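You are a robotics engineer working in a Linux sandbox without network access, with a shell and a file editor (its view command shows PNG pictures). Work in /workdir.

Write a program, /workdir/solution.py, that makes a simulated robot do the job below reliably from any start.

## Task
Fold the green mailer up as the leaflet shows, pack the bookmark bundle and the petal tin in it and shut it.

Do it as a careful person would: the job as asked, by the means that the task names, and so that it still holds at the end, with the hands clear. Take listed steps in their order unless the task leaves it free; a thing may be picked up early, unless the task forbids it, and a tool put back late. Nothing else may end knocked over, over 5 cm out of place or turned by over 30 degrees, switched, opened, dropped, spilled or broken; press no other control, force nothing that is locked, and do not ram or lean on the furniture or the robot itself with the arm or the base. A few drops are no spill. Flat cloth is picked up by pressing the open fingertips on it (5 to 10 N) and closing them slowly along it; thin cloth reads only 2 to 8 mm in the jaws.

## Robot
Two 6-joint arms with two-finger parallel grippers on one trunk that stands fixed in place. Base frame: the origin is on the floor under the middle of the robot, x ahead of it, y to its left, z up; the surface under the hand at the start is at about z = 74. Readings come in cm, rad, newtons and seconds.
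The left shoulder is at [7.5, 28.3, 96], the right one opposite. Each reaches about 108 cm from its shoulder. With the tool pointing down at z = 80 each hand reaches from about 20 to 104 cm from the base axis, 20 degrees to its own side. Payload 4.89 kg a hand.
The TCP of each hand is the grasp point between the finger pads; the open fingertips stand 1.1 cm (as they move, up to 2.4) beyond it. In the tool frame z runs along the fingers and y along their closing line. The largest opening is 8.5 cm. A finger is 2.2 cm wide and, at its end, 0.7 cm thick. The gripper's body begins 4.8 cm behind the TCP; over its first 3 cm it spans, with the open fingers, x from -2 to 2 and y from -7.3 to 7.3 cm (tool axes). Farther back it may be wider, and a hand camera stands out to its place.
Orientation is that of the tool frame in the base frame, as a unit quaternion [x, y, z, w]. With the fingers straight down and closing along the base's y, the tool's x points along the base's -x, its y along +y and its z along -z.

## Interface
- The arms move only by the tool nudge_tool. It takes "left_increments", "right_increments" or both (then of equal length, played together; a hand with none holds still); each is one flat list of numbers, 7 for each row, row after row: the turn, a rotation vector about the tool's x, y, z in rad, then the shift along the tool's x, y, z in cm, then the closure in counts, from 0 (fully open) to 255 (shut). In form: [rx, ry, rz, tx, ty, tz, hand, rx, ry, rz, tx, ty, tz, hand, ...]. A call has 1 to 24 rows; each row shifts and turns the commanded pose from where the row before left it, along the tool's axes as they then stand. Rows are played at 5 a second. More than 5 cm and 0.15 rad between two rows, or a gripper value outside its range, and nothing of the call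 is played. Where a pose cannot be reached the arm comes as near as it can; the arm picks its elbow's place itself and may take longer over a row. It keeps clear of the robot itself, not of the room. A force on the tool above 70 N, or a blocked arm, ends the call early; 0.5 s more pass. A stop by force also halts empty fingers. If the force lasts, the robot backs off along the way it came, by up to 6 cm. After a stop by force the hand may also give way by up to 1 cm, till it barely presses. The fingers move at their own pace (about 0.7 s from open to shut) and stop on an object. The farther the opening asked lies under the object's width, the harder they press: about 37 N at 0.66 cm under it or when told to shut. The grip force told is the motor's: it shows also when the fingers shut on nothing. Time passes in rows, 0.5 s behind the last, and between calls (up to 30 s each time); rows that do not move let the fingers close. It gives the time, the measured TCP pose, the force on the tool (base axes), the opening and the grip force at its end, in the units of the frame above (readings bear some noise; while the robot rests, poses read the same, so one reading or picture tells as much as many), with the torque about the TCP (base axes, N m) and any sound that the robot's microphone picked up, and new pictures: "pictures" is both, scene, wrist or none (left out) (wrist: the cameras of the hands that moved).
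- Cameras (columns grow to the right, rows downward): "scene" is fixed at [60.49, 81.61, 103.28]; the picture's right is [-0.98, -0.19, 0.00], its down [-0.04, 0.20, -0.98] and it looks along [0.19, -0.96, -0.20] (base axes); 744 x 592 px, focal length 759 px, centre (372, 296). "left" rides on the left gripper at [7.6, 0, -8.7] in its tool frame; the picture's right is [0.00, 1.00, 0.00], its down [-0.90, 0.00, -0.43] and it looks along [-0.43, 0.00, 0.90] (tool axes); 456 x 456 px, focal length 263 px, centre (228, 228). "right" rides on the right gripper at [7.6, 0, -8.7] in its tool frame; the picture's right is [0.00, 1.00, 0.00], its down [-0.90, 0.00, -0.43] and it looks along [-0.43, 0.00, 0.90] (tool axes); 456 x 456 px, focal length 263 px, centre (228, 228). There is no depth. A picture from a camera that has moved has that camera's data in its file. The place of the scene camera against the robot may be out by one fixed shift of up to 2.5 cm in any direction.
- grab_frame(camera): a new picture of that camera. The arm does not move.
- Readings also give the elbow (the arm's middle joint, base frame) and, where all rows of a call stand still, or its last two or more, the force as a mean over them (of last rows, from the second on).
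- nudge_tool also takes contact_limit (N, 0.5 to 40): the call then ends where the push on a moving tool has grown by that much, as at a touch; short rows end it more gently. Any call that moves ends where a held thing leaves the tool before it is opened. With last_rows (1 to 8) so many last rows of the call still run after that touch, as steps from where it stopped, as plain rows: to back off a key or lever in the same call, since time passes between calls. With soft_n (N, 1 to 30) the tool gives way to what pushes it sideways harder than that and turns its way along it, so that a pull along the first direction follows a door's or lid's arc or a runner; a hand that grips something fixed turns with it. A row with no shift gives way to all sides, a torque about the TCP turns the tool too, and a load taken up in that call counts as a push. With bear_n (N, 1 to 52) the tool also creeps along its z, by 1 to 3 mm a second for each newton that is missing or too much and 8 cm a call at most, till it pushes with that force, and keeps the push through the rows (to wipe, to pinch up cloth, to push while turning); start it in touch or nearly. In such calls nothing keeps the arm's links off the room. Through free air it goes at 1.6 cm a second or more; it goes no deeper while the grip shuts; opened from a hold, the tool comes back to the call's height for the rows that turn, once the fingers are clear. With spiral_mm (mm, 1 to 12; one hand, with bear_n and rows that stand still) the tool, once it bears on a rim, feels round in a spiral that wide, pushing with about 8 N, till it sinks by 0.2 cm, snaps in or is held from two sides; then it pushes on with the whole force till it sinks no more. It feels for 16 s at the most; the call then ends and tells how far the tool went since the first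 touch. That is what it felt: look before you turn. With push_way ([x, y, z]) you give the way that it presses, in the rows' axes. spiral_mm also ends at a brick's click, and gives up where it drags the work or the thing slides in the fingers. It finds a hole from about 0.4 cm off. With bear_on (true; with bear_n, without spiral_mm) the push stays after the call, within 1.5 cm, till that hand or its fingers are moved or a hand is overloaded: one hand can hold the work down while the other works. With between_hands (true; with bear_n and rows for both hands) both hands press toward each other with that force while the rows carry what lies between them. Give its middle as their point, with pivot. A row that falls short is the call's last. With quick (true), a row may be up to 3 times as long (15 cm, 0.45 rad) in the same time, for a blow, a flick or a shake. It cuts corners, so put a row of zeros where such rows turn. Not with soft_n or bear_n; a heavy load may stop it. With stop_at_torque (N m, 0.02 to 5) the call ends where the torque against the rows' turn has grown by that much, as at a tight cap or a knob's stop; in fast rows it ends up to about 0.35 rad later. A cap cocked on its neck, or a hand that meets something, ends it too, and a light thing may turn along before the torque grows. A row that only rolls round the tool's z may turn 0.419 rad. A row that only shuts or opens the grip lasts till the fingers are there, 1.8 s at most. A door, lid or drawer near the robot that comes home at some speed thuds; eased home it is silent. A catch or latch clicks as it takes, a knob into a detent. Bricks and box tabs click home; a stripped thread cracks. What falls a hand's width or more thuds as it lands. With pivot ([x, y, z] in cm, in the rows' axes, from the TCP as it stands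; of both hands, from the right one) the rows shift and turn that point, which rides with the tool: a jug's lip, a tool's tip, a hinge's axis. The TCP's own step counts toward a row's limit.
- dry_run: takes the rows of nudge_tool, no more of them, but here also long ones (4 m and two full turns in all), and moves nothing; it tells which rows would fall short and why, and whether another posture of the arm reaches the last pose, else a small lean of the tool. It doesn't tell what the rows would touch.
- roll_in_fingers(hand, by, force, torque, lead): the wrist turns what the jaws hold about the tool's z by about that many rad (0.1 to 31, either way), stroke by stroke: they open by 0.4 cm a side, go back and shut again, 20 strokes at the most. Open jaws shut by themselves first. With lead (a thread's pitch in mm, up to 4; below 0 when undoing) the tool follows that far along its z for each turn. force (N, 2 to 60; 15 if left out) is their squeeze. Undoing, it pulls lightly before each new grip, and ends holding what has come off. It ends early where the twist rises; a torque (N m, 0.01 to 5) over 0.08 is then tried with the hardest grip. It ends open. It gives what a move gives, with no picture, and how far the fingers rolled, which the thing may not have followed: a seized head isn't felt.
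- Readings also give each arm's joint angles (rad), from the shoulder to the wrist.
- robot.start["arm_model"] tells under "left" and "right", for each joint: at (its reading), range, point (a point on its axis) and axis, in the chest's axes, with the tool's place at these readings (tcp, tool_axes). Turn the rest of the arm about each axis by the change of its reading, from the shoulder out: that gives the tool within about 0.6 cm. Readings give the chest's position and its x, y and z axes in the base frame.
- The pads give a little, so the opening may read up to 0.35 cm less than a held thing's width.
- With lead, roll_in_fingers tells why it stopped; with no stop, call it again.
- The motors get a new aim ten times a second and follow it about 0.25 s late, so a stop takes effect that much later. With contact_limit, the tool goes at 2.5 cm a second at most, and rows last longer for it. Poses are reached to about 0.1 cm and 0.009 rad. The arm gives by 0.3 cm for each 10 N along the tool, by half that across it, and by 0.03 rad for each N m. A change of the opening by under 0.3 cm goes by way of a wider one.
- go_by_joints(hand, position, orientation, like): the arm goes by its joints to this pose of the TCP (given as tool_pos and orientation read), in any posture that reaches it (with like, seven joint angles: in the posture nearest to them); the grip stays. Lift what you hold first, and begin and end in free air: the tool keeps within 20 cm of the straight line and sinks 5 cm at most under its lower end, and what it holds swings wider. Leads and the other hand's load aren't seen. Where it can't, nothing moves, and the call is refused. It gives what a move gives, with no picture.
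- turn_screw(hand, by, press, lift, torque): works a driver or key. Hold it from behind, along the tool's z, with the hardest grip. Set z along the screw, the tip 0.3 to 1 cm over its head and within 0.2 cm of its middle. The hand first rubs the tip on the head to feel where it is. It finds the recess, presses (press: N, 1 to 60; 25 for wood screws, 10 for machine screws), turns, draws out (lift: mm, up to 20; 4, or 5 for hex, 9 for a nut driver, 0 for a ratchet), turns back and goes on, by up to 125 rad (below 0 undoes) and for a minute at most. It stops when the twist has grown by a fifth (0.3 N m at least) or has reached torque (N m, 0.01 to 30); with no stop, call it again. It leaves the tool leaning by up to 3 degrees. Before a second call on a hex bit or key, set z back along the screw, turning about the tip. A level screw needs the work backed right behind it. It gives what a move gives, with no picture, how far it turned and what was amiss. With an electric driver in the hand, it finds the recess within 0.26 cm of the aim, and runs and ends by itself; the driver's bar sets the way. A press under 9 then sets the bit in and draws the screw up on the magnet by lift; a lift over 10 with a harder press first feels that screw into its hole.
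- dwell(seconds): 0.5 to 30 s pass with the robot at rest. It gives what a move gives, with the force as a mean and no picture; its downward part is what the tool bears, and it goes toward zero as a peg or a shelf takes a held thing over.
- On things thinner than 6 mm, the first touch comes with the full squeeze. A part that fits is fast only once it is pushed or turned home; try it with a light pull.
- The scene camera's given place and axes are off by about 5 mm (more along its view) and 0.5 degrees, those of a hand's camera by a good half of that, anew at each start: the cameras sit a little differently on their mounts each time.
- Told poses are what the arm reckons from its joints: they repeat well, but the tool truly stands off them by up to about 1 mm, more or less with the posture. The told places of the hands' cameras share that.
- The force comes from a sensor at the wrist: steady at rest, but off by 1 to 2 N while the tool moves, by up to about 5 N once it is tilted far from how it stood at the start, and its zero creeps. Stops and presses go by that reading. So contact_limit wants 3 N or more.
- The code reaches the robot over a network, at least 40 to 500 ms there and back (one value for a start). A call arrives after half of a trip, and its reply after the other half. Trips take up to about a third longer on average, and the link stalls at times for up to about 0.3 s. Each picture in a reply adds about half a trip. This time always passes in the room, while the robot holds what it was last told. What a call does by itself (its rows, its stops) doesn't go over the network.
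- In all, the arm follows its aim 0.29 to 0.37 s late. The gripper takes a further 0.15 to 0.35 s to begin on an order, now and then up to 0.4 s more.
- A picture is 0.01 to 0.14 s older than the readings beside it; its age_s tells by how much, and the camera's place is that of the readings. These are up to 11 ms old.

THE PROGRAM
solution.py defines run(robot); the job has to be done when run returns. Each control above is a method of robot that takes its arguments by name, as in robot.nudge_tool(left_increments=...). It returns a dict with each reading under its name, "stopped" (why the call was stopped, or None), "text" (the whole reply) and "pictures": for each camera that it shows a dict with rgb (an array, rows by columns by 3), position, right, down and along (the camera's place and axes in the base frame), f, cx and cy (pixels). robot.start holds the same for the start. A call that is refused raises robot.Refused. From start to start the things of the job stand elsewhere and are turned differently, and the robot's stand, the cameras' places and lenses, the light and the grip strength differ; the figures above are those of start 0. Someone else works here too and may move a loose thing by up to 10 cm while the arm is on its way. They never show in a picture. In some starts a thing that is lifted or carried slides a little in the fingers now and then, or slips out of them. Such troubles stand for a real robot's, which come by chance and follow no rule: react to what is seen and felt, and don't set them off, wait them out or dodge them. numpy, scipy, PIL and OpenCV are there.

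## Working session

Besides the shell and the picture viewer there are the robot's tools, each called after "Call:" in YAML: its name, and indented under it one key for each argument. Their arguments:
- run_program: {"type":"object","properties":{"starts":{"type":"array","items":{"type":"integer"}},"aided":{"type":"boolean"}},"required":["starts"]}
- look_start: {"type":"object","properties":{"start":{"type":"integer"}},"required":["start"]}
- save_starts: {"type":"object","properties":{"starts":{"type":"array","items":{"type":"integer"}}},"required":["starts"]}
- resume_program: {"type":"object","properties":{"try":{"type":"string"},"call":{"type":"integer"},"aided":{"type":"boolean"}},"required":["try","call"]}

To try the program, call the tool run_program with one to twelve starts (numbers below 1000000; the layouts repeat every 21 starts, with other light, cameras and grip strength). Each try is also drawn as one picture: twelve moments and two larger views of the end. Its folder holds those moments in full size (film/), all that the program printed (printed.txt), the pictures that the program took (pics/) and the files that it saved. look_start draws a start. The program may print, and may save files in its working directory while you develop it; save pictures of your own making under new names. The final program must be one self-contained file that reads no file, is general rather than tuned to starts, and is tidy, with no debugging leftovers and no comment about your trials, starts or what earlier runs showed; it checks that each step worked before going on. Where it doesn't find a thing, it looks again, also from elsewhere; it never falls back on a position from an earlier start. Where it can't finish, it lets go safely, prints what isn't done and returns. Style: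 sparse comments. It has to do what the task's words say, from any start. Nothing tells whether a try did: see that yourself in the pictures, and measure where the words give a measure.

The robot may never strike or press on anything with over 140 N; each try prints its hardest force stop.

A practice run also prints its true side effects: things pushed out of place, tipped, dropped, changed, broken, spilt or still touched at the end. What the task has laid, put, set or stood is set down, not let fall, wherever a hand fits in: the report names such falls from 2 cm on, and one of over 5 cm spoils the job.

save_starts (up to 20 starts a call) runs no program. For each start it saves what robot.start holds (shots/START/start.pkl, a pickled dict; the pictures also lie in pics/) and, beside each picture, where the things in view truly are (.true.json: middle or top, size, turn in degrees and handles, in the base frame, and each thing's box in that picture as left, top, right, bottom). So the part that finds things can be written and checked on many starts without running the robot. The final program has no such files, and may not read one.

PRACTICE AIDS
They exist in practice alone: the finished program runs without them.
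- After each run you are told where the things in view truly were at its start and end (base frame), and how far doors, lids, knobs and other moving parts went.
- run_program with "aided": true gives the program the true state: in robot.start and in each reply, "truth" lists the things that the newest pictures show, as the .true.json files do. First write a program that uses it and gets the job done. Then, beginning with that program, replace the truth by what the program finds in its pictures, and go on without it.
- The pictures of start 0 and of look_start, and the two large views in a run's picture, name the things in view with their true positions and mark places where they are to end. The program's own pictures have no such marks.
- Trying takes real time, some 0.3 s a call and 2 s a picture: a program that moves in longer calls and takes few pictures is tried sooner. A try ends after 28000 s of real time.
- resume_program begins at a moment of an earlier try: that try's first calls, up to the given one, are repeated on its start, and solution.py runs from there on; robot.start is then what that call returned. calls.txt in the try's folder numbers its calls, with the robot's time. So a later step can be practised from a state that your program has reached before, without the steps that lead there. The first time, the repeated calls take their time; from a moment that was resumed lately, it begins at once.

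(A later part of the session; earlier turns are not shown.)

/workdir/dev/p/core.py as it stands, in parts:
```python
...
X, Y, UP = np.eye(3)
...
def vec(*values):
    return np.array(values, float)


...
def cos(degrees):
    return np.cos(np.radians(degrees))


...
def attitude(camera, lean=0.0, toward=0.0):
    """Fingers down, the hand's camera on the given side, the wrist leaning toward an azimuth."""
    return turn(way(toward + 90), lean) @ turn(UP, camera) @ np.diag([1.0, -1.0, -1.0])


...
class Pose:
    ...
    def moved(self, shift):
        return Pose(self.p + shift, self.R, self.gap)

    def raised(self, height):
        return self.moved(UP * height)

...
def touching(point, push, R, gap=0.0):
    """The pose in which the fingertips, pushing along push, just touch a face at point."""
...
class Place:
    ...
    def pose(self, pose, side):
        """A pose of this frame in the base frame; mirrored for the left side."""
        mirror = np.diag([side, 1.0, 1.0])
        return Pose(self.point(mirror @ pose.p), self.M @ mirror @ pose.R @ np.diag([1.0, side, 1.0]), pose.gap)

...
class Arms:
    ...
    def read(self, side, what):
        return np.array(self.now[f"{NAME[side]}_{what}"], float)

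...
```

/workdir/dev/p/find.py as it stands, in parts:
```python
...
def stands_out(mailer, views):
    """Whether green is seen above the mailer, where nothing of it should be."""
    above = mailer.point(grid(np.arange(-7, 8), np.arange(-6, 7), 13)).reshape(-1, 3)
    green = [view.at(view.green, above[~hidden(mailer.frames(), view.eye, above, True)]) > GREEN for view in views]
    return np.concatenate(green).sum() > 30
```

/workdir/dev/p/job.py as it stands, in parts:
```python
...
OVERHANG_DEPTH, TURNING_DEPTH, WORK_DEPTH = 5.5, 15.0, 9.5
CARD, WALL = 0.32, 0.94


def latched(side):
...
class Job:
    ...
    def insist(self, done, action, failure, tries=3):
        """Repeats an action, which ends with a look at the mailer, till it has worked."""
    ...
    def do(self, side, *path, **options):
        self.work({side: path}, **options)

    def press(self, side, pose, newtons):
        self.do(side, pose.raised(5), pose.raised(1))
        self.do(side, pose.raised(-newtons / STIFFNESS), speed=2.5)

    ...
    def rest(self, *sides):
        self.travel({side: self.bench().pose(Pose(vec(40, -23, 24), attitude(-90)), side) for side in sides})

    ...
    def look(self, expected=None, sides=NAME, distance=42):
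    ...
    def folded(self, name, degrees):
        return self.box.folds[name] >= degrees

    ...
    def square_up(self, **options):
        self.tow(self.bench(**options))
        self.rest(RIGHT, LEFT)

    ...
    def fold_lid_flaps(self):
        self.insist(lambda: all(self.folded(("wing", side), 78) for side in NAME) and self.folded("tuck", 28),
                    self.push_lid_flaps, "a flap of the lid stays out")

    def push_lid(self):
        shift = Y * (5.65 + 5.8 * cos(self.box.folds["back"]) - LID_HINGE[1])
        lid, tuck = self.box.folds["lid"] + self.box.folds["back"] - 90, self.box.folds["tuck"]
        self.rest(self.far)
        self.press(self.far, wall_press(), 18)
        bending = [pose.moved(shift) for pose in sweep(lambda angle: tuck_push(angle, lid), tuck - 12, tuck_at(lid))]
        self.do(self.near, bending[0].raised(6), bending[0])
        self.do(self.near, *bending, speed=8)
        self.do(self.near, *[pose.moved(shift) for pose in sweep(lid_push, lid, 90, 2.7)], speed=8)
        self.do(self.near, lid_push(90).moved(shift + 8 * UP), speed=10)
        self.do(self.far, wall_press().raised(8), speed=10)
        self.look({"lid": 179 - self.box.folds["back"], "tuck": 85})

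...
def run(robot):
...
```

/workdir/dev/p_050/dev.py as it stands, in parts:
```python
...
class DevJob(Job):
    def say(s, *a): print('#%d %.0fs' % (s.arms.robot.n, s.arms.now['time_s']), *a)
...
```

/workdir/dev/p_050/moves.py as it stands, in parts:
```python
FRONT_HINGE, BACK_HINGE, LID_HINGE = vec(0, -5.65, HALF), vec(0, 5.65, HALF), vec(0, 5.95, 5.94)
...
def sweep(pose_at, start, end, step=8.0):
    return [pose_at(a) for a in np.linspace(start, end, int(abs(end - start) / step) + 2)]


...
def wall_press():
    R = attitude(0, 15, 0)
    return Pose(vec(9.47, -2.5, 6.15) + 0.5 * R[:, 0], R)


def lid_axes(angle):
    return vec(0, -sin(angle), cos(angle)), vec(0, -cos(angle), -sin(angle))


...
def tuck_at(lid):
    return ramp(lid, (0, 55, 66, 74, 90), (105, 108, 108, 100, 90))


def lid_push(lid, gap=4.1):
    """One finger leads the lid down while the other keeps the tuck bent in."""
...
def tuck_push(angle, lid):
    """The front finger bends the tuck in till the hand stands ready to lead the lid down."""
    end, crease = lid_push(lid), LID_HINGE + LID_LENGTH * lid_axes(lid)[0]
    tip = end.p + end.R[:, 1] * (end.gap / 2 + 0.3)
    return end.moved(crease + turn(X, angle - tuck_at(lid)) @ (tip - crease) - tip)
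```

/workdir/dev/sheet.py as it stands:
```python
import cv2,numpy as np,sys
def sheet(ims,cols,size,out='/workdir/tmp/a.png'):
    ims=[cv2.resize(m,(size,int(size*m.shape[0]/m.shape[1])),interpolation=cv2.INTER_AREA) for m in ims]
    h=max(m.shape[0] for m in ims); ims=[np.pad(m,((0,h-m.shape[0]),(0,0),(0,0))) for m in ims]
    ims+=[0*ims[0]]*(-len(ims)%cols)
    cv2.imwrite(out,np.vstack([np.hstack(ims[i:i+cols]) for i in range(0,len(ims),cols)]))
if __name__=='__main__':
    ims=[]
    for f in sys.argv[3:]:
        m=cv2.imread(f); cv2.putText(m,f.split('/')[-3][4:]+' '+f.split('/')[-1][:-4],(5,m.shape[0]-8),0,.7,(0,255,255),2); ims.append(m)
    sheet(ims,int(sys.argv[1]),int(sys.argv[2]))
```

```bash
cd /workdir; cat dev/p/model.py dev/p/find.py
```

```text
def both_halves(half):
    return half + [(-x, y) for x, y in reversed(half)]


def cut_out():
    """Each panel of the blank: its parent, the way it sticks out, its outline from hinge to hinge."""
    panels = {
        "base": (None, None, both_halves([(9.32, -5.65), (9.32, 5.65)])),
        "front": ("base", -Y, both_halves([(9.02, -5.65), (9.02, -11.45)])),
        "back": ("base", Y, both_halves([(9.02, 5.65), (9.02, 11.45)])),
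        "lid": ("back", Y, both_halves([(8.25, 11.45), (8.25, 22.37)])),
        "tuck": ("lid", Y, both_halves([(7.7, 22.37), (7.7, 25.3), (7.45, 26.4), (6.7, 27.2), (5.6, 27.5)])),
    }
    ear = [(9.02, 5.95), (13.75, 5.95), (14.2, 6.5), (14.2, 9.6), (11.75, 11.03), (9.02, 11.24)]
    one_side = {
        "front ear": ("front", [(x, -y) for x, y in ear]),
        "back ear": ("back", ear),
        "wing": ("lid", [(8.25, 11.6), (10.05, 12.4), (11.7, 14.1), (13.07, 16.3), (13.07, 20), (8.25, 21.72)]),
        "outer": ("base", [(9.32, -5.65), (15.13, -5.77), (15.13, 5.77), (9.32, 5.65)]),
        "top": ("outer", [(15.13, -5.45), (15.8, -5.4), (15.8, 5.4), (15.13, 5.45)]),
        "inner": ("top", [(15.8, -5.32), (21.38, -5.05), (21.38, 5.05), (15.8, 5.32)]),
    }
    for side in NAME:
        for name, (parent, outline) in one_side.items():
            parent = (parent, side) if parent in one_side else parent
            panels[name, side] = (parent, side * X, [(side * x, y) for x, y in outline])
    return panels


class Panel:
    def __init__(self, parent, out, outline):
        self.parent, self.out = parent, out
        self.corners = np.array([(x, y, HALF) for x, y in outline])
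        self.sides = np.roll(self.corners, -1, axis=0) - self.corners
        normals = np.cross(self.sides, UP) / np.linalg.norm(self.sides, axis=1, keepdims=True)
        self.normals = normals * np.sign((self.corners[0] - self.corners.mean(axis=0)) @ normals[0])

    def outside(self, points):
        """How far points of the flat blank lie outside this panel."""
        return (points @ self.normals.T - (self.corners * self.normals).sum(axis=1)).max(axis=-1)

    def rim(self, spacing=0.4):
        counts = (np.linalg.norm(self.sides, axis=1) / spacing).astype(int)
        points = [corner + side * (k + 0.5) / n for corner, side, n in zip(self.corners, self.sides, counts)
                  for k in range(n)]
        return np.array(points), np.repeat(self.normals, counts, axis=0)


PANELS = {name: Panel(*spec) for name, spec in cut_out().items()}


def all_rims():
    """Points on the panels' rims: their panel, place and outward normal, and whose crease they lie on, if any."""
    rims = []
    for i, (name, panel) in enumerate(PANELS.items()):
        points, normals = panel.rim()
        crease = np.full(len(points), -1)
        for j, (other, neighbour) in enumerate(PANELS.items()):
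            if other == panel.parent or neighbour.parent == name:
                crease[neighbour.outside(points + 0.02 * normals) < 0] = max(i, j)
        rims.append((np.full(len(points), i), points, normals, crease))
    return [np.concatenate(column) for column in zip(*rims)]


RIM_PANEL, RIM, RIM_NORMAL, RIM_CREASE = all_rims()


def carried(frames, panel, points):
    """Points of the flat blank, each carried along by its panel."""
    R, t = (np.array(column)[panel] for column in zip(*frames.values()))
    return np.einsum("nij,nj->ni", R, points) + t


class Mailer(Place):
    """The mailer's place and the angles of its creases."""

    def __init__(self, x, y, yaw, folds=None):
        super().__init__(x, y, yaw)
        self.folds = {**dict.fromkeys(PANELS, 0.0), **(folds or {})}

    def stepped(self, steps):
        x, y = self.o[:2] + [steps.get(axis, 0) for axis in "xy"]
        folds = {name: angle + steps.get(name, 0) for name, angle in self.folds.items()}
        return Mailer(x, y, self.yaw + steps.get("yaw", 0), folds)

    def folded(self, folds):
        return Mailer(*self.o[:2], self.yaw, self.folds | folds)

    def moved_to(self, place):
        return Mailer(*place.o[:2], place.yaw, self.folds)

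    def frames(self):
        """For each panel, the turn and shift that take the flat blank's points to the base frame."""
        frames = {"base": (self.M, self.o)}
        for name, panel in list(PANELS.items())[1:]:
            R, t = frames[panel.parent]
            fold = turn(np.cross(panel.out, UP), self.folds[name])
            frames[name] = R @ fold, t + R @ (panel.corners[0] - fold @ panel.corners[0])
        return frames


def hidden(frames, eye, points, beyond=False):
    """Whether some panel lies between the eye and each point, or anywhere along that ray."""
    blocked = np.zeros(len(points), bool)
    for name, (R, t) in frames.items():
        start, rays = (eye - t) @ R, (points - eye) @ R
        depth = (HALF - start[2]) / (rays[:, 2] + 1e-9)
        near = beyond or depth < 1 - 0.1 / np.linalg.norm(rays, axis=1)
        blocked |= near & (depth > 0) & (PANELS[name].outside(start + depth[:, None] * rays) < 0.1)
    return blocked


class View:
    """The part of a hand's picture that its fingers leave free. mount corrects the camera's turn and place."""

    def __init__(self, picture, mount):
        self.rgb = np.asarray(picture["rgb"], np.float32)[:int(picture["cy"] + 0.08 * picture["f"])]
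        self.told = np.array([picture[key] for key in ("right", "down", "along")], float)
        self.position, self.f = np.array(picture["position"], float), picture["f"]
        self.centre, self.mount = vec(picture["cx"], picture["cy"]) - 0.5, mount
        red, green, blue = cv2.split(cv2.GaussianBlur(self.rgb, (0, 0), 0.6))
        self.green = (green - red) / (green + red + 20)
        ratios = (red / (green + 1))[self.green > 2 * GREEN]
        self.foreign = red - green * (np.median(ratios) if ratios.size else 0.7)
        self.apart = self.foreign / (0.17 * green + 8)
        self.pink = (np.minimum(red - green, 2 * (blue - green) + 50)) / (red + green + 20)
        self.white, self.light = np.log(blue + 10), np.log(red + green + 20)

    @property
    def eye(self):
        return self.position + self.mount[3:] @ self.told

    @property
    def axes(self):
        return Rotation.from_rotvec(self.mount[:3]).as_matrix() @ self.told

    def pixels(self, points):
        local = (points - self.eye) @ self.axes.T
        return self.centre + self.f * local[..., :2] / np.maximum(local[..., 2:], 1e-3)

    def on_level(self, pixel, z):
        ray = np.append((pixel - self.centre) / self.f, 1) @ self.axes
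        return self.eye + ray * (z - self.eye[2]) / min(ray[2], -1e-3)

    def holds(self, pixels, margin=2):
        return ((pixels > margin) & (pixels < vec(*self.green.shape[::-1]) - 1 - margin)).all(axis=-1)

    @staticmethod
    def sample(image, pixels):
        return ndimage.map_coordinates(image, [pixels[..., 1], pixels[..., 0]], order=1, mode="nearest")

    def at(self, image, points):
        """The image's values at points of the room, NaN where they are out of view."""
        pixels = self.pixels(points)
        return np.where(self.holds(pixels), self.sample(image, pixels), np.nan)


class Outline:
    """The points where the green of a mailer should end in a view: at its silhouette and beside its cut edges."""

    def __init__(self, mailer, view):
        def blocked(points, beyond=False):
            return hidden(frames, view.eye, carried(frames, RIM_PANEL, points), beyond)

        self.view, frames = view, mailer.frames()
        sight = np.array([(view.eye - t) @ R for R, t in frames.values()])[RIM_PANEL] - RIM
        distance = np.linalg.norm(sight, axis=1)
        face, bend = np.sign(sight[:, 2:]), np.array(list(mailer.folds.values()))[RIM_CREASE] * (RIM_CREASE >= 0)
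        cut = (RIM_CREASE < 0) & (2 * HALF * (sight * RIM_NORMAL).sum(axis=1) * view.f > distance ** 2)
        corner = RIM + face * HALF * (UP - np.tan(np.radians(np.minimum(bend, 100)) / 2)[:, None] * RIM_NORMAL)
        free = ~cut & (np.abs(sight[:, 2]) > 0.15 * distance) & ((RIM_CREASE < 0) | (face[:, 0] < 0) & (bend > 30))
        free &= ~blocked(corner - 0.15 * RIM_NORMAL) & ~blocked(corner + 0.5 * RIM_NORMAL, True)
        cut &= ~blocked(RIM + 0.15 * RIM_NORMAL)
        kinds = [(free, corner, RIM_NORMAL)]
        kinds += [(cut & blocked(RIM + s * 3 * HALF * UP, True), RIM + s * HALF * UP, 0 * RIM - s * UP) for s in (1, -1)]
        keep, points, outward = (np.concatenate(column) for column in zip(*kinds))
        panel, tangent = np.tile(RIM_PANEL, 3), np.tile(np.cross(RIM_NORMAL, UP), (3, 1))
        keep &= view.holds(view.pixels(carried(frames, panel, points)))
        self.panel, self.points = panel[keep], points[keep]
        self.at = self.pixels(frames)
        along, away = (self.pixels(frames, 0.05 * step[keep]) - self.at for step in (tangent, outward))
        across = along[:, ::-1] * vec(1, -1) / np.linalg.norm(along, axis=1, keepdims=True)
        self.across = across * np.sign((across * away).sum(axis=1, keepdims=True))
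        self.scale = view.f / np.tile(distance, 3)[keep]

    def pixels(self, frames, step=0.0):
        return self.view.pixels(carried(frames, self.panel, self.points + step))

    def shift(self, frames):
        return ((self.pixels(frames) - self.at) * self.across).sum(axis=1)

    def edges(self, window):
        """How many pixels farther out the green does end, NaN where it doesn't within window cm."""
        if not len(self.at):
            return np.zeros(0)
        limit = np.maximum(window * self.scale, 1.5)[:, None]
        steps = np.arange(-np.ceil(limit.max()) - 2, np.ceil(limit.max()) + 2.1, 0.5)
        pixels = self.at[:, None] + steps[:, None] * self.across[:, None]
        foreign, apart = self.view.sample(self.view.foreign, pixels), self.view.sample(self.view.apart, pixels)
        rise, steps = foreign[:, 6:-2] - foreign[:, 2:-6], steps[4:-4]
        ends = (apart[:, :-8] < 1) & (apart[:, 5:-3].clip(min=apart[:, 8:]) > 0.8) & (np.abs(steps) <= limit)
        ends &= (rise > 5) & (rise >= np.roll(rise, 1, axis=1)) & (rise >= np.roll(rise, -1, axis=1))
        best = (ends * np.minimum(rise, 30) / (1 + (steps / limit) ** 2)).argmax(axis=1).clip(1, len(steps) - 2)
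        before, peak, after = (rise[np.arange(len(best)), best + k] for k in (-1, 0, 1))
        between = np.clip(0.25 * (after - before) / np.maximum(2 * peak - before - after, 1e-3), -0.25, 0.25)
        return np.where(ends.any(axis=1), steps[best] + between, np.nan)


def fit(mailer, views, spread, mounts=(), windows=(1.2, 0.8, 0.5, 0.3, 0.2, 0.15)):
    """Adjusts the values named in spread, each known about that well, and the given camera mounts."""
    mount_spread = [0.005] * 3 + [0.25] * 3
    sigma = np.array([*spread.values()] + mount_spread * len(mounts))
    moved = np.concatenate([np.zeros(len(spread)), *mounts])
    for window in windows:
        outlines, frames = [Outline(mailer, view) for view in views], mailer.frames()
        found = np.concatenate([outline.edges(window) for outline in outlines])
        scale = np.concatenate([outline.scale for outline in outlines])
        slopes = []
        for name in spread:
            nudged = mailer.stepped({name: 1e-3}).frames()
            slopes.append(np.concatenate([outline.shift(nudged) for outline in outlines]) / 1e-3)
        for mount in mounts:
            for k in range(6):
                mount[k] += 1e-5
                slopes.append(np.concatenate([outline.shift(frames) for outline in outlines]) / 1e-5)
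                mount[k] -= 1e-5
        seen = ~np.isnan(found)
        J, found, step = np.array(slopes).T[seen], found[seen], np.zeros(len(sigma))
        noise = np.maximum(0.4 * window * scale[seen], 0.5)
        for _ in range(5):
            weight = 1 / (noise ** 2 + (found - J @ step) ** 2) ** 2 * noise ** 2 / 4
            step = np.linalg.solve(J.T * weight @ J + np.diag(sigma ** -2.0), J.T * weight @ found - moved / sigma ** 2)
        moved += step
        mailer = mailer.stepped(dict(zip(spread, step)))
        for mount, change in zip(mounts, step[len(spread):].reshape(-1, 6)):
            mount += change
    return mailer


def agreement(mailer, views, names=PANELS, window=0.2):
    """How many outline points of these panels the views confirm, and how many they should show."""
    chosen = [i for i, name in enumerate(PANELS) if name in names]
    outlines = [Outline(mailer, view) for view in views]
    met = np.concatenate([~np.isnan(outline.edges(window))[np.isin(outline.panel, chosen)] for outline in outlines])
    return met.sum(), len(met)


def grid(xs, ys, z):
    return np.stack(np.meshgrid(xs, ys, [z], indexing="ij"), axis=-1)[:, :, 0]


def off_blank(points):
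    """How far points of the mailer's frame lie outside the flat blank."""
    return np.min([panel.outside(points) for panel in PANELS.values()], axis=0)


def green_map(views, z):
    """Cells of 1 cm on the table's level: 1 where the views show green, -1 where not, 0 where none shows it."""
    cells = grid(np.arange(10, 140), np.arange(-110, 110), z)
    votes = sum(np.nan_to_num(np.sign(view.at(view.green, cells) - GREEN)) for view in views)
    return cells, np.sign(votes).astype(np.float32)


def find_blank(views):
    cells, green = green_map(views, TABLE + 2 * HALF)
    around = grid(np.arange(-31, 32), np.arange(-31, 32), 0)
    found = []
    for yaw in range(0, 360, 6):
        off = off_blank(around @ turn(UP, yaw))
        shape = np.select([off < 0.1, off < 3], [1.0, -1.0]).astype(np.float32)
        likeness = cv2.filter2D(green, -1, shape, borderType=cv2.BORDER_CONSTANT) / np.abs(shape).sum()
        found.append((likeness.max(), *cells.reshape(-1, 3)[likeness.argmax(), :2], yaw))
    likeness, x, y, yaw = max(found)
    if likeness < 0.45:
        return None
    return fit(Mailer(x, y, wrap(yaw)), views, dict(x=3, y=3, yaw=10), windows=(2, 1.2, 0.8, 0.5, 0.4))


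def find_table_edge(views, blank):
    """The table's near edge as a place whose y points into the table, and how far it runs along x."""
    def brightening(inward, offset):
        foot = way(inward)[..., None, :] * offset[..., None, None] + TABLE * UP
        points = foot + way(inward - 90)[..., None, :] * along[:, None]
        step = 0.7 * way(inward)[..., None, :]
        seen = []
        for view in views:
            outer, inner, deeper = (view.at(view.light, points + k * step) for k in (-1, 1, 4))
            rise = inner - outer - np.maximum(deeper - inner, 0)
            seen.append(np.where(view.at(view.green, points + step) < GREEN, rise, np.nan))
        return np.nan_to_num(np.fmax.reduce(np.clip(seen, -0.1, 0.5)))

    along, inward, offset = np.arange(-100.0, 100, 4), 0, 55
    for turns, shifts in ((np.arange(-64, 65, 1.0), np.arange(-35, 35, 1.0)), (np.arange(-1, 1, 0.1),) * 2):
        inward, offset = np.meshgrid(inward + turns, offset + shifts)
        score = brightening(inward, offset).sum(axis=-1)
        score[(way(inward) * blank.o).sum(axis=-1) < offset] = 0
        best = score >= 0.98 * score.max()
        inward, offset = np.median(inward[best]), np.median(offset[best])
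    if score.max() < 2:
        return None
    along = np.arange(-100.0, 100)
    stretch = along[ndimage.median_filter(brightening(inward, offset), 9) > 0.2]
    return Place(*(offset * way(inward))[:2], inward - 90), (stretch.min(), stretch.max())


class Thing:
    """Something to pack: white on top, with a pink flower that far from its middle."""

    def __init__(self, name, length, width, height, flower):
        self.name, self.length, self.width, self.height, self.flower = name, length, width, height, flower
        self.round = length == width
        if self.round:
            self.normals = way(np.arange(0, 360, 12.0))
            self.rim = self.normals * (width / 2 - 0.2)
        else:
            sides = [(x * X + s * width / 2 * Y, s * Y) for s in (-1, 1) for x in np.arange(-6, 6.1, 0.8) if abs(x) > 1.5]
            ends = [(s * length / 2 * X + y * Y, s * X) for s in (-1, 1) for y in np.arange(-1.75, 1.8, 0.5)]
            self.rim, self.normals = map(np.array, zip(*sides, *ends))
        self.place = None

    def likeness(self, view, centres, yaw, widths):
        M = turn(UP, yaw)
        inner, outer = (view.at(view.white, centres[:, None, None] + (self.rim + s * widths[:, None, None] * self.normals) @ M.T)
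                        for s in (-1, 1))
        return np.nan_to_num(np.clip(inner - outer, -0.1, 0.25)).mean(axis=(1, 2)) / 0.25

    def match(self, view, flower):
        """The likeliest place of this thing round a flower, and its likeness from 0 to 1."""
        def best_of(candidates, span, widths):
            shifts = grid(np.linspace(-span, span, 11), np.linspace(-span, span, 11), 0).reshape(-1, 3)
            scores = [(self.likeness(view, centre + shifts, yaw, widths), centre, yaw) for centre, yaw in candidates]
            score, centre, yaw = max(scores, key=lambda entry: entry[0].max())
            return score.max(), centre + shifts[score.argmax()], yaw

        yaws = [0] if self.round else np.arange(0, 360, 5.0)
        _, centre, yaw = best_of([(flower - self.flower * way(yaw), yaw) for yaw in yaws], 1.5, vec(0.5))
        yaws = [0] if self.round else yaw + np.arange(-4, 4.1)
        return best_of([(centre, yaw) for yaw in yaws], 0.5, vec(0.15, 0.3, 0.5))


def flowers(view, z, count=4):
    """The pinkest spots of a view, as points at height z."""
    pink, pixels = view.pink.copy(), np.indices(view.pink.shape)[::-1].transpose(1, 2, 0)
    for _ in range(count):
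        peak = pixels.reshape(-1, 2)[pink.argmax()]
        off = np.linalg.norm(pixels - peak, axis=-1) * np.linalg.norm(view.on_level(peak, z) - view.eye) / view.f
        if pink.max() > PINK:
            yield view.on_level(pixels[(off < 2.5) & (pink >= 0.7 * pink.max())].mean(axis=0), z)
        pink[off < 3.5] = 0


def find_thing(thing, views, z=TABLE):
    """Where the thing lies on a surface at height z, or None."""
    found = [thing.match(view, flower) for view in views for flower in flowers(view, z + thing.height)]
    score, centre, yaw = max(found, key=lambda match: match[0], default=(0, None, None))
    return Place(*centre[:2], yaw) if score > 0.75 else None


def relocate(mailer, views, step):
    """The mailer, folded as it is, where it best covers the green within twelve steps of its place."""
    frames, shifts = mailer.frames(), step * grid(np.arange(-12, 13), np.arange(-12, 13), 0).reshape(-1, 1, 3)
    inside, outside = (carried(frames, RIM_PANEL, RIM + k * RIM_NORMAL)[::4] for k in (-0.3 - step / 2, 0.6 + step / 2))
    probes = [(view, inside, 1) for view in views]
    probes += [(view, outside[~hidden(frames, view.eye, outside, True)], -1) for view in views]
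    found = []
    for swing in step * np.arange(-30, 31, 5):
        likeness = 0
        for view, points, sign in probes:
            green = view.at(view.green, (points - mailer.o) @ turn(UP, swing).T + mailer.o + shifts)
            likeness += sign * np.nan_to_num(np.sign(green - GREEN)).sum(axis=1) / max(len(points), 1)
        found.append((likeness.max(), *shifts[likeness.argmax(), 0, :2], swing))
    _, x, y, swing = max(found)
    return mailer.stepped(dict(x=x, y=y, yaw=swing))


def confirmed(mailer, views, names=PANELS, share=0.55):
    met, due = agreement(mailer, views, names)
    return met >= share * due


def merit(mailer, views, window=0.2):
    met, due = agreement(mailer, views, window=window)
    return met - 0.3 * due


def likeliest(mailers, views, window=0.2):
    return max(mailers, key=lambda mailer: merit(mailer, views, window))


def measure(mailer, views, loose, fast=()):
    """The mailer as the views show it. The creases in loose have just been worked, those in fast are locked."""
    def fitted(guess, loose, windows):
        rough = dict(x=1, y=1, yaw=4) | {name: 8.0 for name in loose if name not in fast}
        return fit(fit(guess, views, rough, windows=windows), views, spread | rough, windows=(0.4, 0.3, 0.2, 0.15))

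    spread = {name: 2.0 for name in list(PANELS)[1:] if name not in fast}
    moved = relocate(relocate(mailer, views, 1.0), views, 0.2)
    best = likeliest([fitted(mailer, loose, (1.2, 0.8, 0.5)), fitted(moved, loose, (0.5,))], views)
    for name in spread:
        if not confirmed(best, views, [name]):
            angles = [*range(-10, 121, 6), *best.folds[name] + np.arange(-9, 10, 2)]
            guess = likeliest([best.folded({name: angle}) for angle in angles], views, 0.3)
            if merit(guess, views, 0.3) > merit(best, views, 0.3) + 4:
                best = likeliest([best, fitted(guess, [name], (0.3,))], views)
    return best


def stands_out(mailer, views):
    """Whether green is seen above the mailer, where nothing of it should be."""
    above = mailer.point(grid(np.arange(-7, 8), np.arange(-6, 7), 13)).reshape(-1, 3)
    green = [view.at(view.green, above[~hidden(mailer.frames(), view.eye, above, True)]) > GREEN for view in views]
    return np.concatenate(green).sum() > 30
```

```bash
cd /workdir; cat dev/p/dev.py tmp/x.py dev/lab.py dev/logs; ls runs | tail -30
```

```text
import builtins, json, sys, time, traceback
np.set_printoptions(precision=2, suppress=True, linewidth=220)
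_log = open('log.txt', 'w')
def print(*a): builtins.print(*a, file=_log, flush=True)
def truth(r): return {t['name'].replace('green mailer ', '').replace('green ', ''): t for t in r.get('truth', [])}
TN = {'front': 'front wall', 'back': 'back wall', 'lid': 'lid', 'tuck': 'tuck'}
for _s in NAME:
    for _a, _b in (('front ear', 'front ear'), ('back ear', 'back ear'), ('wing', 'lid wing'), ('outer', 'outer wall'), ('top', 'wall top'), ('inner', 'inner wall')): TN[_a, _s] = NAME[_s] + ' ' + _b
def ab(n): return n[0].upper() if isinstance(n, str) else ('R' if n[1] > 0 else 'L') + ''.join(w[0] for w in n[0].split())
def true_folds(T):
    out = {}
    for k, n in TN.items():
        t = T.get(n) or (next((v for m, v in T.items() if 'tuck' in m), None) if k == 'tuck' else None)
        if t and 'now' in t: out[k] = t['now']
    m = T.get('mailer')
    if m and 'back' not in out and m['tilt'] < 3:
        seen = [k for k in ('lid', ('back ear', 1), ('back ear', -1), ('wing', 1), ('wing', -1)) if TN[k] in T and (k == 'lid' or k[0] != 'wing' or 'lid' in out)]
        def miss(B):
            fr = Mailer(*m['centre'][:2], m['yaw'], out | {'back': B}).frames()
            return sum(np.sum((fr[k][0] @ (PANELS[k].corners.min(0) + PANELS[k].corners.max(0)) / 2 + fr[k][1] - T[TN[k]]['centre']) ** 2) for k in seen)
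        if seen and any(T[TN[k]]['centre'][2] > 75 for k in seen): out['back'] = min(np.arange(40, 100, 1.), key=miss)
    return out
def angles(T):
    m = T.get('mailer'); s = ''
    if m: s = 'M %.1f %.1f %.1f %d t%s | ' % (m['centre'][0], m['centre'][1], m['centre'][2] - 74.1, m['yaw'], m['tilt'])
    return s + ' '.join('%s=%.0f' % (ab(k), a) for k, a in true_folds(T).items() if abs(a) >= 2.5 and not (k[0] in ('outer', 'top', 'inner', 'front ear', 'back ear', 'wing') and abs(a - 90) < 3))
class Spy:
    def __init__(s, robot, n=0): s.r = robot; s.n = n; s.start = robot.start; s.Refused = robot.Refused; s.T = truth(robot.start); s.shots = []
    def __getattr__(s, k):
        f = getattr(s.r, k)
        def g(**kw):
            s.n += 1; r = f(**kw)
            odd = [l for l in r['text'].split('\n') if l and not l.startswith(('left_', 'right_', 'chest', 'time_s', 'left joints', 'right joints')) and 'commanded pose now lies' not in l and not l.startswith('stops so far')]
            if odd and k not in ('grab_frame', 'dry_run'): print('  #%d NOTE' % s.n, ' / '.join(odd).replace('; the commanded pose is now the measured one', '')[:200])
            if k == 'grab_frame': s.T.update(truth(r)); s.shots.append((s.n, kw['camera']))
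            else: s.T = {}
            return r
        return g
def enc(v):
    if isinstance(v, np.ndarray): return {'@': 'arr', 'v': v.tolist()}
    if isinstance(v, np.generic): return v.item()
    if isinstance(v, dict): return {'@': 'dict', 'v': [[enc(a), enc(b)] for a, b in v.items()]}
    if isinstance(v, tuple): return {'@': 'tuple', 'v': [enc(a) for a in v]}
    if isinstance(v, list): return [enc(a) for a in v]
    if isinstance(v, (Place, Pose, Thing)): return {'@': type(v).__name__, 'v': enc(v.__dict__)}
    return v
def dec(v):
    if isinstance(v, list): return [dec(a) for a in v]
    if not isinstance(v, dict): return v
    k, v = v['@'], v['v']
    if k == 'arr': return np.array(v)
    if k == 'dict': return {dec(a): dec(b) for a, b in v}
    if k == 'tuple': return tuple(dec(v))
    o = object.__new__(globals()[k]); o.__dict__.update(dec(v)); return o
OPT = dict(trace=(), snap=(), fix=False, until=99)
class DevJob(Job):
    def say(s, *a): print('#%d %.0fs' % (s.arms.robot.n, s.arms.now['time_s']), *a)
    def where(s):
        f = sys._getframe(2)
        while f.f_code.co_name in ('work', 'do', 'press', '<dictcomp>', '<listcomp>', 'grab_front', 'drop_front', 'look', 'grab_wall', 'drop_wall', '<lambda>'): f = f.f_back
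        return f.f_code.co_name, f.f_lineno - f.f_code.co_firstlineno
    def snap(s):
        r = s.arms.robot; return angles(truth(r.grab_frame(camera='scene')))
    def work(s, paths, **o):
        name, line = s.where()
        try: Job.work(s, paths, **o)
        finally:
            if name in OPT['trace'] or name in OPT['snap']:
                a = s.arms; t = ' '.join('%s%s F%s%s' % (NAME[h][0], '*' * (h in paths), np.round(s.box.M.T @ a.force(h)).astype(int), ' g%.2f' % a.gap(h) if a.gap(h) > .01 else '') for h in NAME)
                s.say(name, line, t, s.snap() if name in OPT['snap'] else '')
    def compare(s, tag):
        T = s.arms.robot.T; m = T.get('mailer'); b = s.box
        if not m: return s.say(tag, 'est %.1f %.1f %.0f' % (*b.o[:2], b.yaw), ' '.join('%s=%.0f' % (ab(k), a) for k, a in b.folds.items() if abs(a) > 4))
        e = b.M.T @ (b.o - m['centre']); F = true_folds(T); dy = wrap(b.yaw - m['yaw'])
        s.say(tag, angles(T), '| err %.2f %.2f %.1f' % (e[0], e[1], dy), ' '.join('%s%+.0f' % (ab(k), b.folds[k] - a) for k, a in F.items() if abs(b.folds[k] - a) > 2.5))
        if OPT['fix']:
            if np.hypot(*e[:2]) > .25 or abs(dy) > 1.6: s.box = b.moved_to(Place(*m['centre'][:2], m['yaw'])); s.say('FIXED')
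            s.box = s.box.folded(F)
    def look(s, *a, **k):
        name, line = s.where(); n = len(s.arms.robot.shots); before = s.box
        try: return Job.look(s, *a, **k)
        finally:
            json.dump(enc(dict(before=before, args=list(a), after=s.box, shots=s.arms.robot.shots[n:], mounts=s.mounts, truth=s.arms.robot.T, name=name)), open('look_%03d.json' % s.arms.robot.n, 'w'))
            s.compare('look ' + name)
    def let_go(s):
        e = sys.exc_info()[1]; s.say('SETBACK', e, '<'.join('%s:%d' % (f.f_code.co_name, n - f.f_code.co_firstlineno) for f, n in list(traceback.walk_tb(e.__traceback__))[::-1] if f.f_code.co_name not in ('move', 'work', 'do', '<lambda>', 'insist')) if e else '', 'g %.2f %.2f' % (s.arms.gap(1), s.arms.gap(-1))); Job.let_go(s)
    def draw_near(s, *a): s.say('draw_near', *a[1:]); Job.draw_near(s, *a)
    def look_at_blank(s): Job.look_at_blank(s); f, OPT['fix'] = OPT['fix'], False; s.compare('blank'); OPT['fix'] = f
    def slide_blank(s):
        Job.slide_blank(s); b = s.box; s.say('cage', *[(b.local(a.p)[:2].round(), int(a.R[2, 2] > -.9)) for a in s.arms.aim.values()], 'to', b.o[:2], round(b.yaw))
    def calibrate(s):
        if OPT.get('nocal'): return
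        T = s.arms.robot.T; Job.calibrate(s); s.arms.robot.T = T; s.compare('calibrated')
    def spot(s, thing, *a):
        r = Job.spot(s, thing, *a); t = s.arms.robot.T.get(thing.name); p = thing.place
        s.say('spot', thing.name[-6:], p.o[:2], '%.0f' % p.yaw, 'err %s %.0f' % (p.o[:2] - t['centre'][:2], 0 if thing.round else wrap(p.yaw - t['yaw'])) if t else '')
        return r
def run(robot):
    ck = globals().get('CK'); job = DevJob(Spy(robot, ck['n'] if ck else 0)); first = 0
    if ck:
        d = dec(ck['state']); job.arms.aim = d.pop('aim'); job.arms.clicks = d.pop('clicks', 0); job.__dict__.update(d); first = ck['step']
    steps = job.steps()
    try:
        for i in range(first, min(len(steps), OPT['until'])):
            steps[i][1](); job.say('DONE', i, steps[i][0][:24], 'cpu %.0f' % time.process_time())
            json.dump(dict(n=job.arms.robot.n, step=i + 1, state=enc({**{k: v for k, v in job.__dict__.items() if k != 'arms'}, 'aim': job.arms.aim, 'clicks': job.arms.clicks})), open('ck_%d.json' % (i + 1), 'w'))
    except Exception as e:
        job.say('TROUBLE', repr(e), ' < '.join('%s:%d' % (f.name, f.lineno) for f in traceback.extract_tb(e.__traceback__)[::-1]))
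FAULT = {}
def _survey(s):
    Job.survey(s); y = s.box.yaw
    if abs(y + 137) < 3: FAULT.update(side1=1, lid=55)
    if abs(y + 75) < 3: FAULT.update(side2=1, tuck=25)
    if abs(y + 50) < 3: FAULT.update(lid=72, side2=1)
    s.say('NOTE faults', FAULT)
def _roll(s, side, hold, pivot):
    if FAULT.pop('side1' if side == s.bracing else 'side2', 0):
        s.lift_flap(side, hold, pivot); s.do(side, *sweep(roll_push, 5, 160, 6.5)); s.do(side, *sweep(roll_push, 160, 90, 10), roll_push(90).moved(vec(6, -2, 8))); s.say('NOTE injected', s.snap()); return
    Job.roll_side(s, side, hold, pivot)
def _lid(s):
    global lid_push, tuck_at
    a, b = lid_push, tuck_at; stop = FAULT.pop('lid', 0); less = FAULT.pop('tuck', 0)
    if stop: lid_push = lambda lid, gap=4.1: a(min(lid, stop), gap)
    if less: tuck_at = lambda lid: b(lid) - less * (lid < 85)
    try: Job.push_lid(s)
    finally: lid_push, tuck_at = a, b
DevJob.survey, DevJob.roll_side, DevJob.push_lid = _survey, _roll, _lid
import sys,glob,json,time,re; sys.path.insert(0,'/workdir/dev')
from vis import load
from sheet import sheet
import os
for part in ['core','model']+[p for p in ('find','push') if os.path.exists(f'/workdir/dev/p/{p}.py')]: exec(compile(open(f'/workdir/dev/p/{part}.py').read(),part,'exec'))
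np.set_printoptions(precision=2,suppress=True,linewidth=200)
def true(start):
    t=json.load(open(f'/workdir/shots/{start%21}/pics/000_scene.true.json')); t=t if isinstance(t,list) else t.get('things',t)
    return {x['name']:x for x in t}
def views_of(files,mounts):
    out=[]
    for f in files:
        v=View(load(f),mounts[f.split('_')[-1][:-4]]); v.file=f; out.append(v)
    return out
def newmounts(): return {k:np.zeros(6) for k in('left','right','scene')}
def draw(m,v,k=2,w=.2):
    im=cv2.resize(v.rgb.astype(np.uint8)[:,:,::-1],None,fx=k,fy=k,interpolation=cv2.INTER_CUBIC); o=Outline(m,v); e=o.edges(w)
    for p,d in zip(o.at,e): cv2.circle(im,tuple(((p+.5)*k*16-8).astype(int)),20,(0,0,255) if np.isnan(d) else (255,255,0),-1,cv2.LINE_AA,4)
    return im
_src=open('/workdir/dev/p/dev.py').read(); exec(_src[_src.index('def truth'):_src.index('class Spy')]); exec(_src[_src.index('def enc'):_src.index('OPT =')])
def looks(d):
    calls=[int(l.split()[0]) for l in open(d+'/calls.txt') if 'grab_frame' in l]; pics=[f for f in sorted(glob.glob(d+'/pics/*.png')) if '/000_' not in f]
    of=dict(zip(calls[::-1],pics[::-1])); out=[]
    for f in sorted(glob.glob(d+'/look_*.json')):
        L=dec(json.load(open(f))); M={NAME[k]:v for k,v in L['mounts'].items()}
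        L['files']=[of[n] for n,c in L['shots'] if c!='scene']; L['views']=views_of(L['files'],M); L['n']=f[-8:-5]; out.append(L)
    return out
def errs(b,T):
    m=T.get('mailer'); F=true_folds(T)
    s='no truth'
    if m: e=b.M.T@(b.o-m['centre']); s='%.2f %.2f %.1f'%(e[0],e[1],wrap(b.yaw-m['yaw']))
    return s+' '+' '.join('%s%+.0f'%(ab(k),b.folds[k]-a) for k,a in F.items() if abs(b.folds[k]-a)>2.5)
#!/bin/bash
# logs run [grep] [width]
for d in /workdir/runs/$1*/; do echo "== $(basename $d)"; cat $d/log.txt | sed -E 's/  +/ /g; s/\[ /[/g; s/ \]/]/g; s/-0\. /0 /g; s/\. / /g; s/\.\]/]/g; s/Rfe=9[01] //; s/Lfe=9[01] //; s/ Ro=90 Rt=8[01] Ri=9[89]/ R-ok/; s/ Lo=90 Lt=8[01] Li=9[89]/ L-ok/; s/ 0\.[01] (-?[0-9]+) t0 \|/ \1/; s/look //; s/array//g' | grep -v DONE | grep -E "${2:-.}" | cut -c1-${3:-170}; done
045_start37
046_start44
046_start45
046_start47
046_start50
046_start52
046_start54
047_start45
048_start43
048_start49
048_start55
048_start56
048_start59
048_start62
049_start43
050_start25
050_start30
050_start32
050_start33
050_start39
050_start40
050_start42
050_start48
050_start58
050_start66
051_start46
051_start63
051_start70
051_start76
051_start91
```

```bash
cd /workdir; dev/logs 051_start46 | tail -12; dev/logs 051_start76 | tail -8;  dev/logs 051_start63 | tail -8; ls runs/051_start46 runs/051_start46/film; ls runs/051_start46/pics | tail -6; ls runs/051_start76/pics | tail -6;  ls runs/051_start63/pics | tail -6
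```

```text
#165 431s latch_side M 69.4 6.7 -89 F=87 B=88 Lfe=84 Li=30 | err 0.01 0.02 -0.3 Rt-3 Lfe+7 Li-42
 #172 NOTE heard: click, click
#181 466s roll_second M 69.4 6.7 -89 Lt=93 Li=86 B=88 | err -0.04 0.03 -0.5 Lt-4 Li+4
#184 476s spot bundle [90.13 38.79] 231 err [-0.07 -0.01] 0
#195 502s pack M 68.8 6.7 -89 Lt=93 Li=86 B=85 | err 0.02 0.08 -0.0 Lt-3 Li+3
#198 513s spot al tin [94.93 -18.79] 0 err [-0.17 0.01] 0
#198 513s draw_near 1 -178.73632566343602 [-5.88 1.18 0]
#204 524s spot al tin [89.26 -17.7] 0 err [-0.14 0.1] 0
#214 545s pack M 68.8 6.7 -89 Lt=93 Li=86 B=85 | err 0.03 0.02 0.0 T+3 Lt-3 Li+3
#236 614s push_lid_flaps M 68.9 6.7 -89 T=39 B=86 | err 0.12 0.04 -0.2 T-4 Rw+3
 #244 NOTE stopped in row 3 (left hand): the held thing left the tool
#249 646s push_lid M 69.9 6.7 -92 F=85 L=48 T=43 B=87 | err -0.11 0.00 0.1 L+45 T+43 Rw+3 B+12
#217 571s roll_second M 70.8 6.8 -89 Lt=94 Li=86 B=87 | err 0.05 0.19 0.2 Lt-4 Li+4
#220 582s spot bundle [82.2 39.49] 1 err [0.1 -0.11] 0
#231 607s pack M 70.8 6.8 -89 Lt=94 Li=86 B=87 | err 0.12 0.17 0.7 Lt-4 Li+4
#234 617s spot al tin [72.4 -45.95] 0 err [0 0.05] 0
#245 640s pack M 70.8 6.8 -89 Lt=94 Li=86 B=87 | err 0.09 0.17 0.6 T-3 Lt-4 Li+4
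#267 712s push_lid_flaps M 71.2 6.7 -89 T=40 Li=87 B=88 | err 0.24 0.15 0.4 L+4 T-3 Rw+6 Lt-3 Li+3
 #275 NOTE stopped in row 3 (left hand): the held thing left the tool
#280 746s push_lid M 71.8 6.6 -90 L=37 T=60 Li=87 B=88 | err 0.20 0.20 -0.1 L+55 T+25 Rw+6 Lt-3 Li+3
#196 531s pack M 69.8 6.0 -90 F=85 B=89 Li=86 | err -0.03 0.09 0.6 Lt-3 Li+3
#199 540s spot al tin [86.83 -25.05] 0 err [0.03 0.15] 0
#209 563s pack M 69.8 6.0 -90 Li=86 B=88 | err -0.04 0.08 0.6 Lt-3 Li+3
#231 635s push_lid_flaps M 70.1 6.0 -90 T=40 B=89 | err 0.06 0.08 0.5 T-4
 #239 NOTE stopped in row 3 (left hand): the held thing left the tool
#244 671s push_lid M 70.9 6.0 -92 L=29 T=61 B=89 | err -0.07 0.04 0.1 L-4 B+4
 #251 NOTE stopped in row 4 (left hand): the held thing left the tool
#256 704s push_lid M 70.6 6.3 -89 L=35 T=61 B=90 | err 0.08 0.06 0.0 L+56 T+24 B+4
runs/051_start46:
calls.txt
ck_1.json
ck_10.json
ck_11.json
ck_2.json
ck_3.json
ck_4.json
ck_5.json
ck_6.json
ck_7.json
ck_8.json
ck_9.json
film
film.png
log.txt
look_052.json
look_061.json
look_074.json
look_083.json
look_097.json
look_111.json
look_132.json
look_151.json
look_165.json
look_181.json
look_195.json
look_214.json
look_236.json
look_249.json
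pics
printed.txt
solution.py

runs/051_start46/film:
00_0s.png
01_27s.png
02_57s.png
03_84s.png
04_117s.png
05_158s.png
06_215s.png
07_270s.png
08_335s.png
09_424s.png
10_530s.png
11_647s.png
280_left.json
280_left.png
293_right.json
293_right.png
294_left.json
294_left.png
315_left.json
315_left.png
328_right.json
328_right.png
329_left.json
329_left.png
289_left.json
289_left.png
301_right.json
301_right.png
302_left.json
302_left.png
```

```bash
cd /workdir; ls runs/051_start46/pics | tail -6; python3 dev/sheet.py 3 600 runs/051_start46/film/11_647s.png $(ls runs/051_start46/pics/*.png | tail -2) runs/051_start63/film/11*.png $(ls runs/051_start63/pics/*.png | tail -2)
```

```text
280_left.json
280_left.png
293_right.json
293_right.png
294_left.json
294_left.png
```

View /workdir/tmp/a.png

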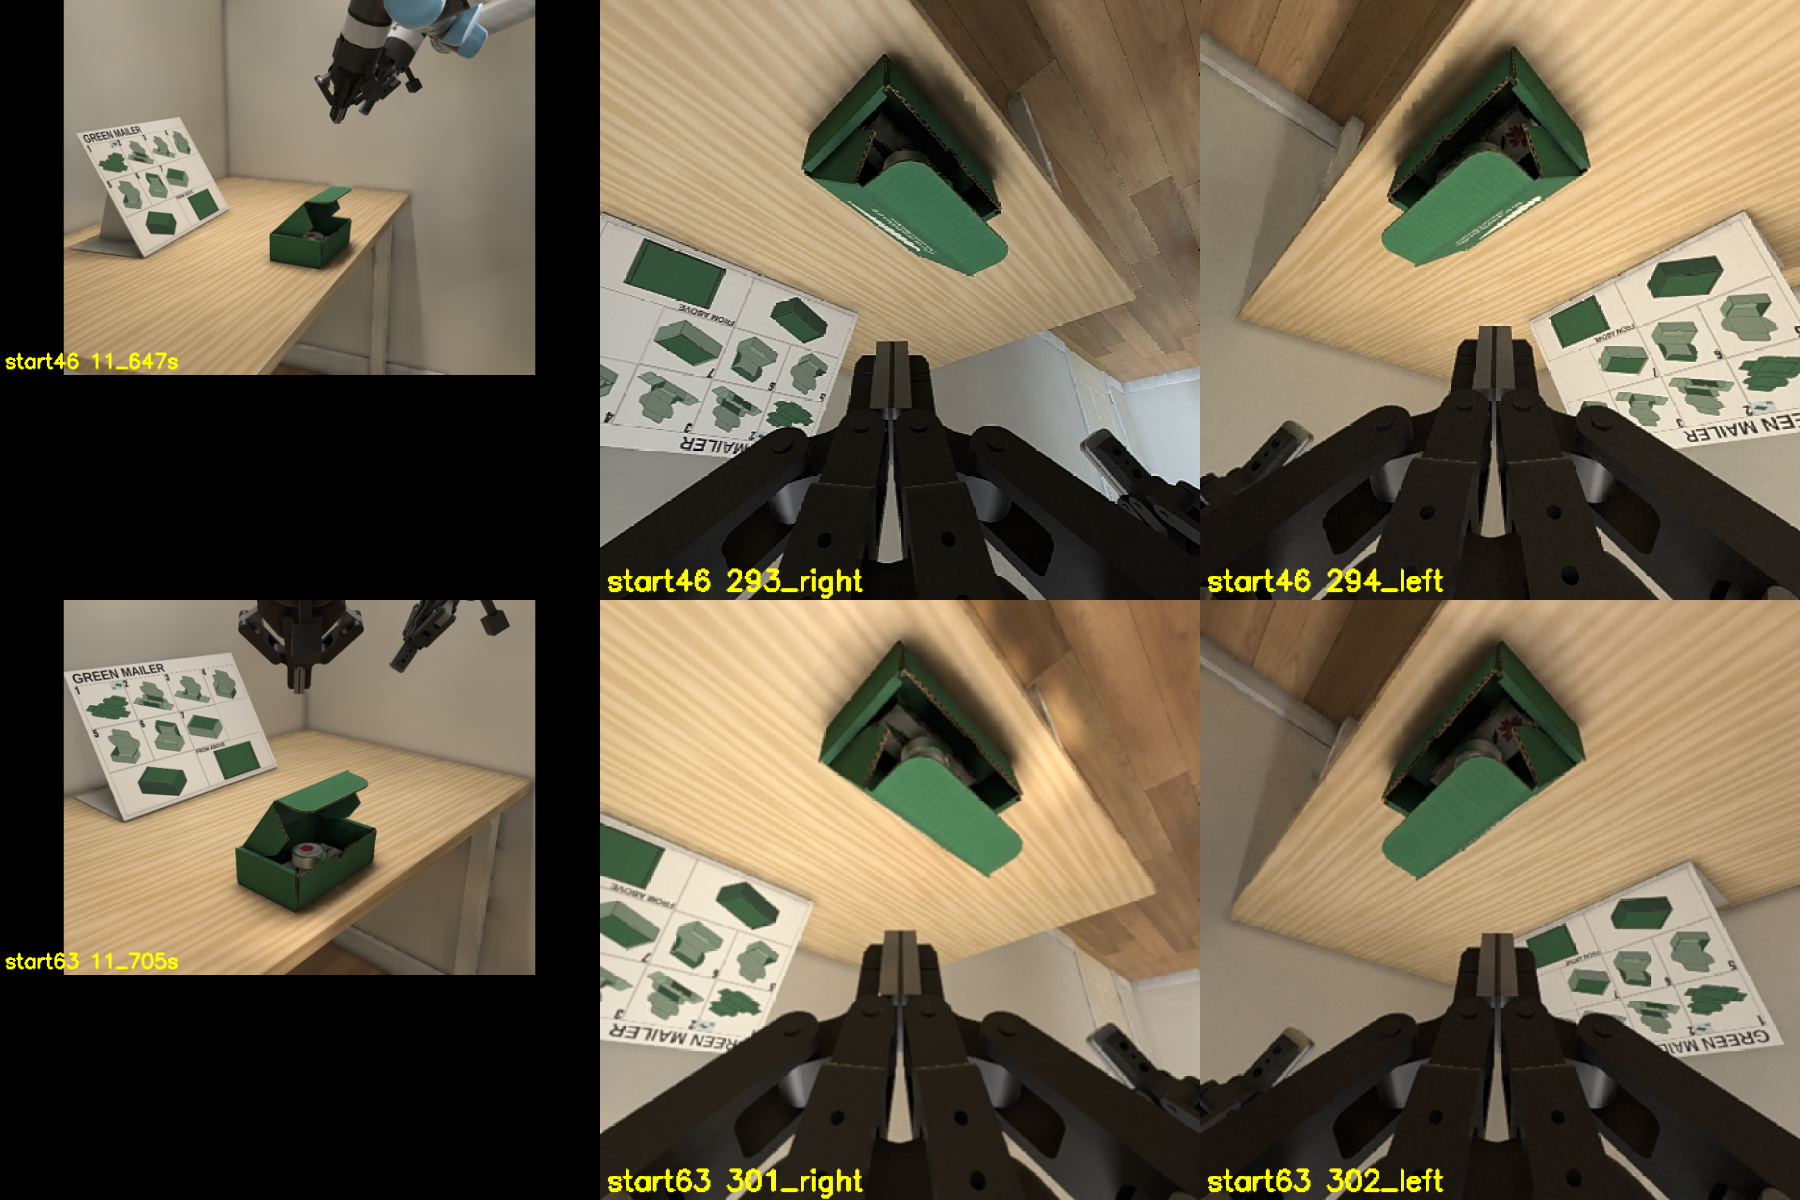

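```bash
cd /workdir; python3 - <<'E'
p='dev/p/job.py'; s=open(p).read()
old=s[s.index("    def push_lid(self):"):s.index("def run(robot):")]
new='''    def reopen_lid(self):
        self.square_up()
        self.press(self.far, wall_press(), 18)
        self.do(self.near, lid_lift(68).moved(vec(0, -3, 12)), lid_lift(68).moved(-3 * Y))
        self.do(self.near, *sweep(lid_lift, 68, -15, 5), *sweep(lid_lift, -15, 45), lid_lift(45).raised(10), speed=10)
        self.do(self.far, wall_press().raised(8), speed=10)
        self.look({"lid": 5, "tuck": 52})
        self.fold_lid_flaps()

    def push_lid(self):
        if self.folded("lid", 18):
            self.reopen_lid()
        back = self.box.folds["back"]
        lid, tuck = self.box.folds["lid"] + back - 90, self.box.folds["tuck"]
        shift, shut = Y * (5.65 + 5.8 * cos(back) - LID_HINGE[1]), {"lid": 179 - back, "tuck": 85}
        self.rest(self.far)
        self.press(self.far, wall_press(), 18)
        bending = [pose.moved(shift) for pose in sweep(lambda angle: tuck_push(angle, lid), tuck - 12, tuck_at(lid))]
        self.do(self.near, bending[0].raised(6), bending[0])
        self.do(self.near, *bending, speed=8)
        self.box = self.box.folded(AJAR)
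        self.do(self.near, *[pose.moved(shift) for pose in sweep(lid_push, lid, 90, 2.7)], speed=8)
        self.do(self.near, lid_push(90).moved(shift + 8 * UP), speed=10)
        self.do(self.far, wall_press().raised(8), speed=10)
        views = self.look(shut)
        if stands_out(self.box.folded(shut), views):
            self.look(AJAR | {"back": back})

    def shut_lid(self):
        self.insist(lambda: self.folded("lid", 166 - self.box.folds["back"]), self.push_lid, "the lid stays open")


'''
s=s.replace(old,new).replace("CARD, WALL = 0.32, 0.94\n","CARD, WALL = 0.32, 0.94\nAJAR = {\"lid\": 40, \"tuck\": 52}\n")
open(p,'w').write(s)
p='dev/p/moves.py'; s=open(p).read()
s+='''

def lid_lift(angle):
    """Shut fingers before the tuck's edge, which stands at that angle about the lid's hinge."""
    return touching(LID_HINGE + 14.5 * lid_axes(angle)[0] - 2.5 * UP + 2 * X, Y, attitude(-90, 10, -90))
'''
open(p,'w').write(s)
E
cat > tmp/x2.py <<'E'
def _re(s):
    back = 87; s.box = s.box.folded({"back": back}); shut = {"lid": 179 - back, "tuck": 85}
    views = s.look(shut); s.say('stands_out', stands_out(s.box.folded(shut), views))
    s.look(AJAR | {"back": back})
    s.shut_lid()
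DevJob.steps = lambda s: [None] * 11 + [('x', lambda: _re(s))]
E
cd dev; EXTRA=tmp/x2.py ./mk "snap=('push_lid','reopen_lid')" 051_start46 11
```

```text
resume 051_start46 249
```

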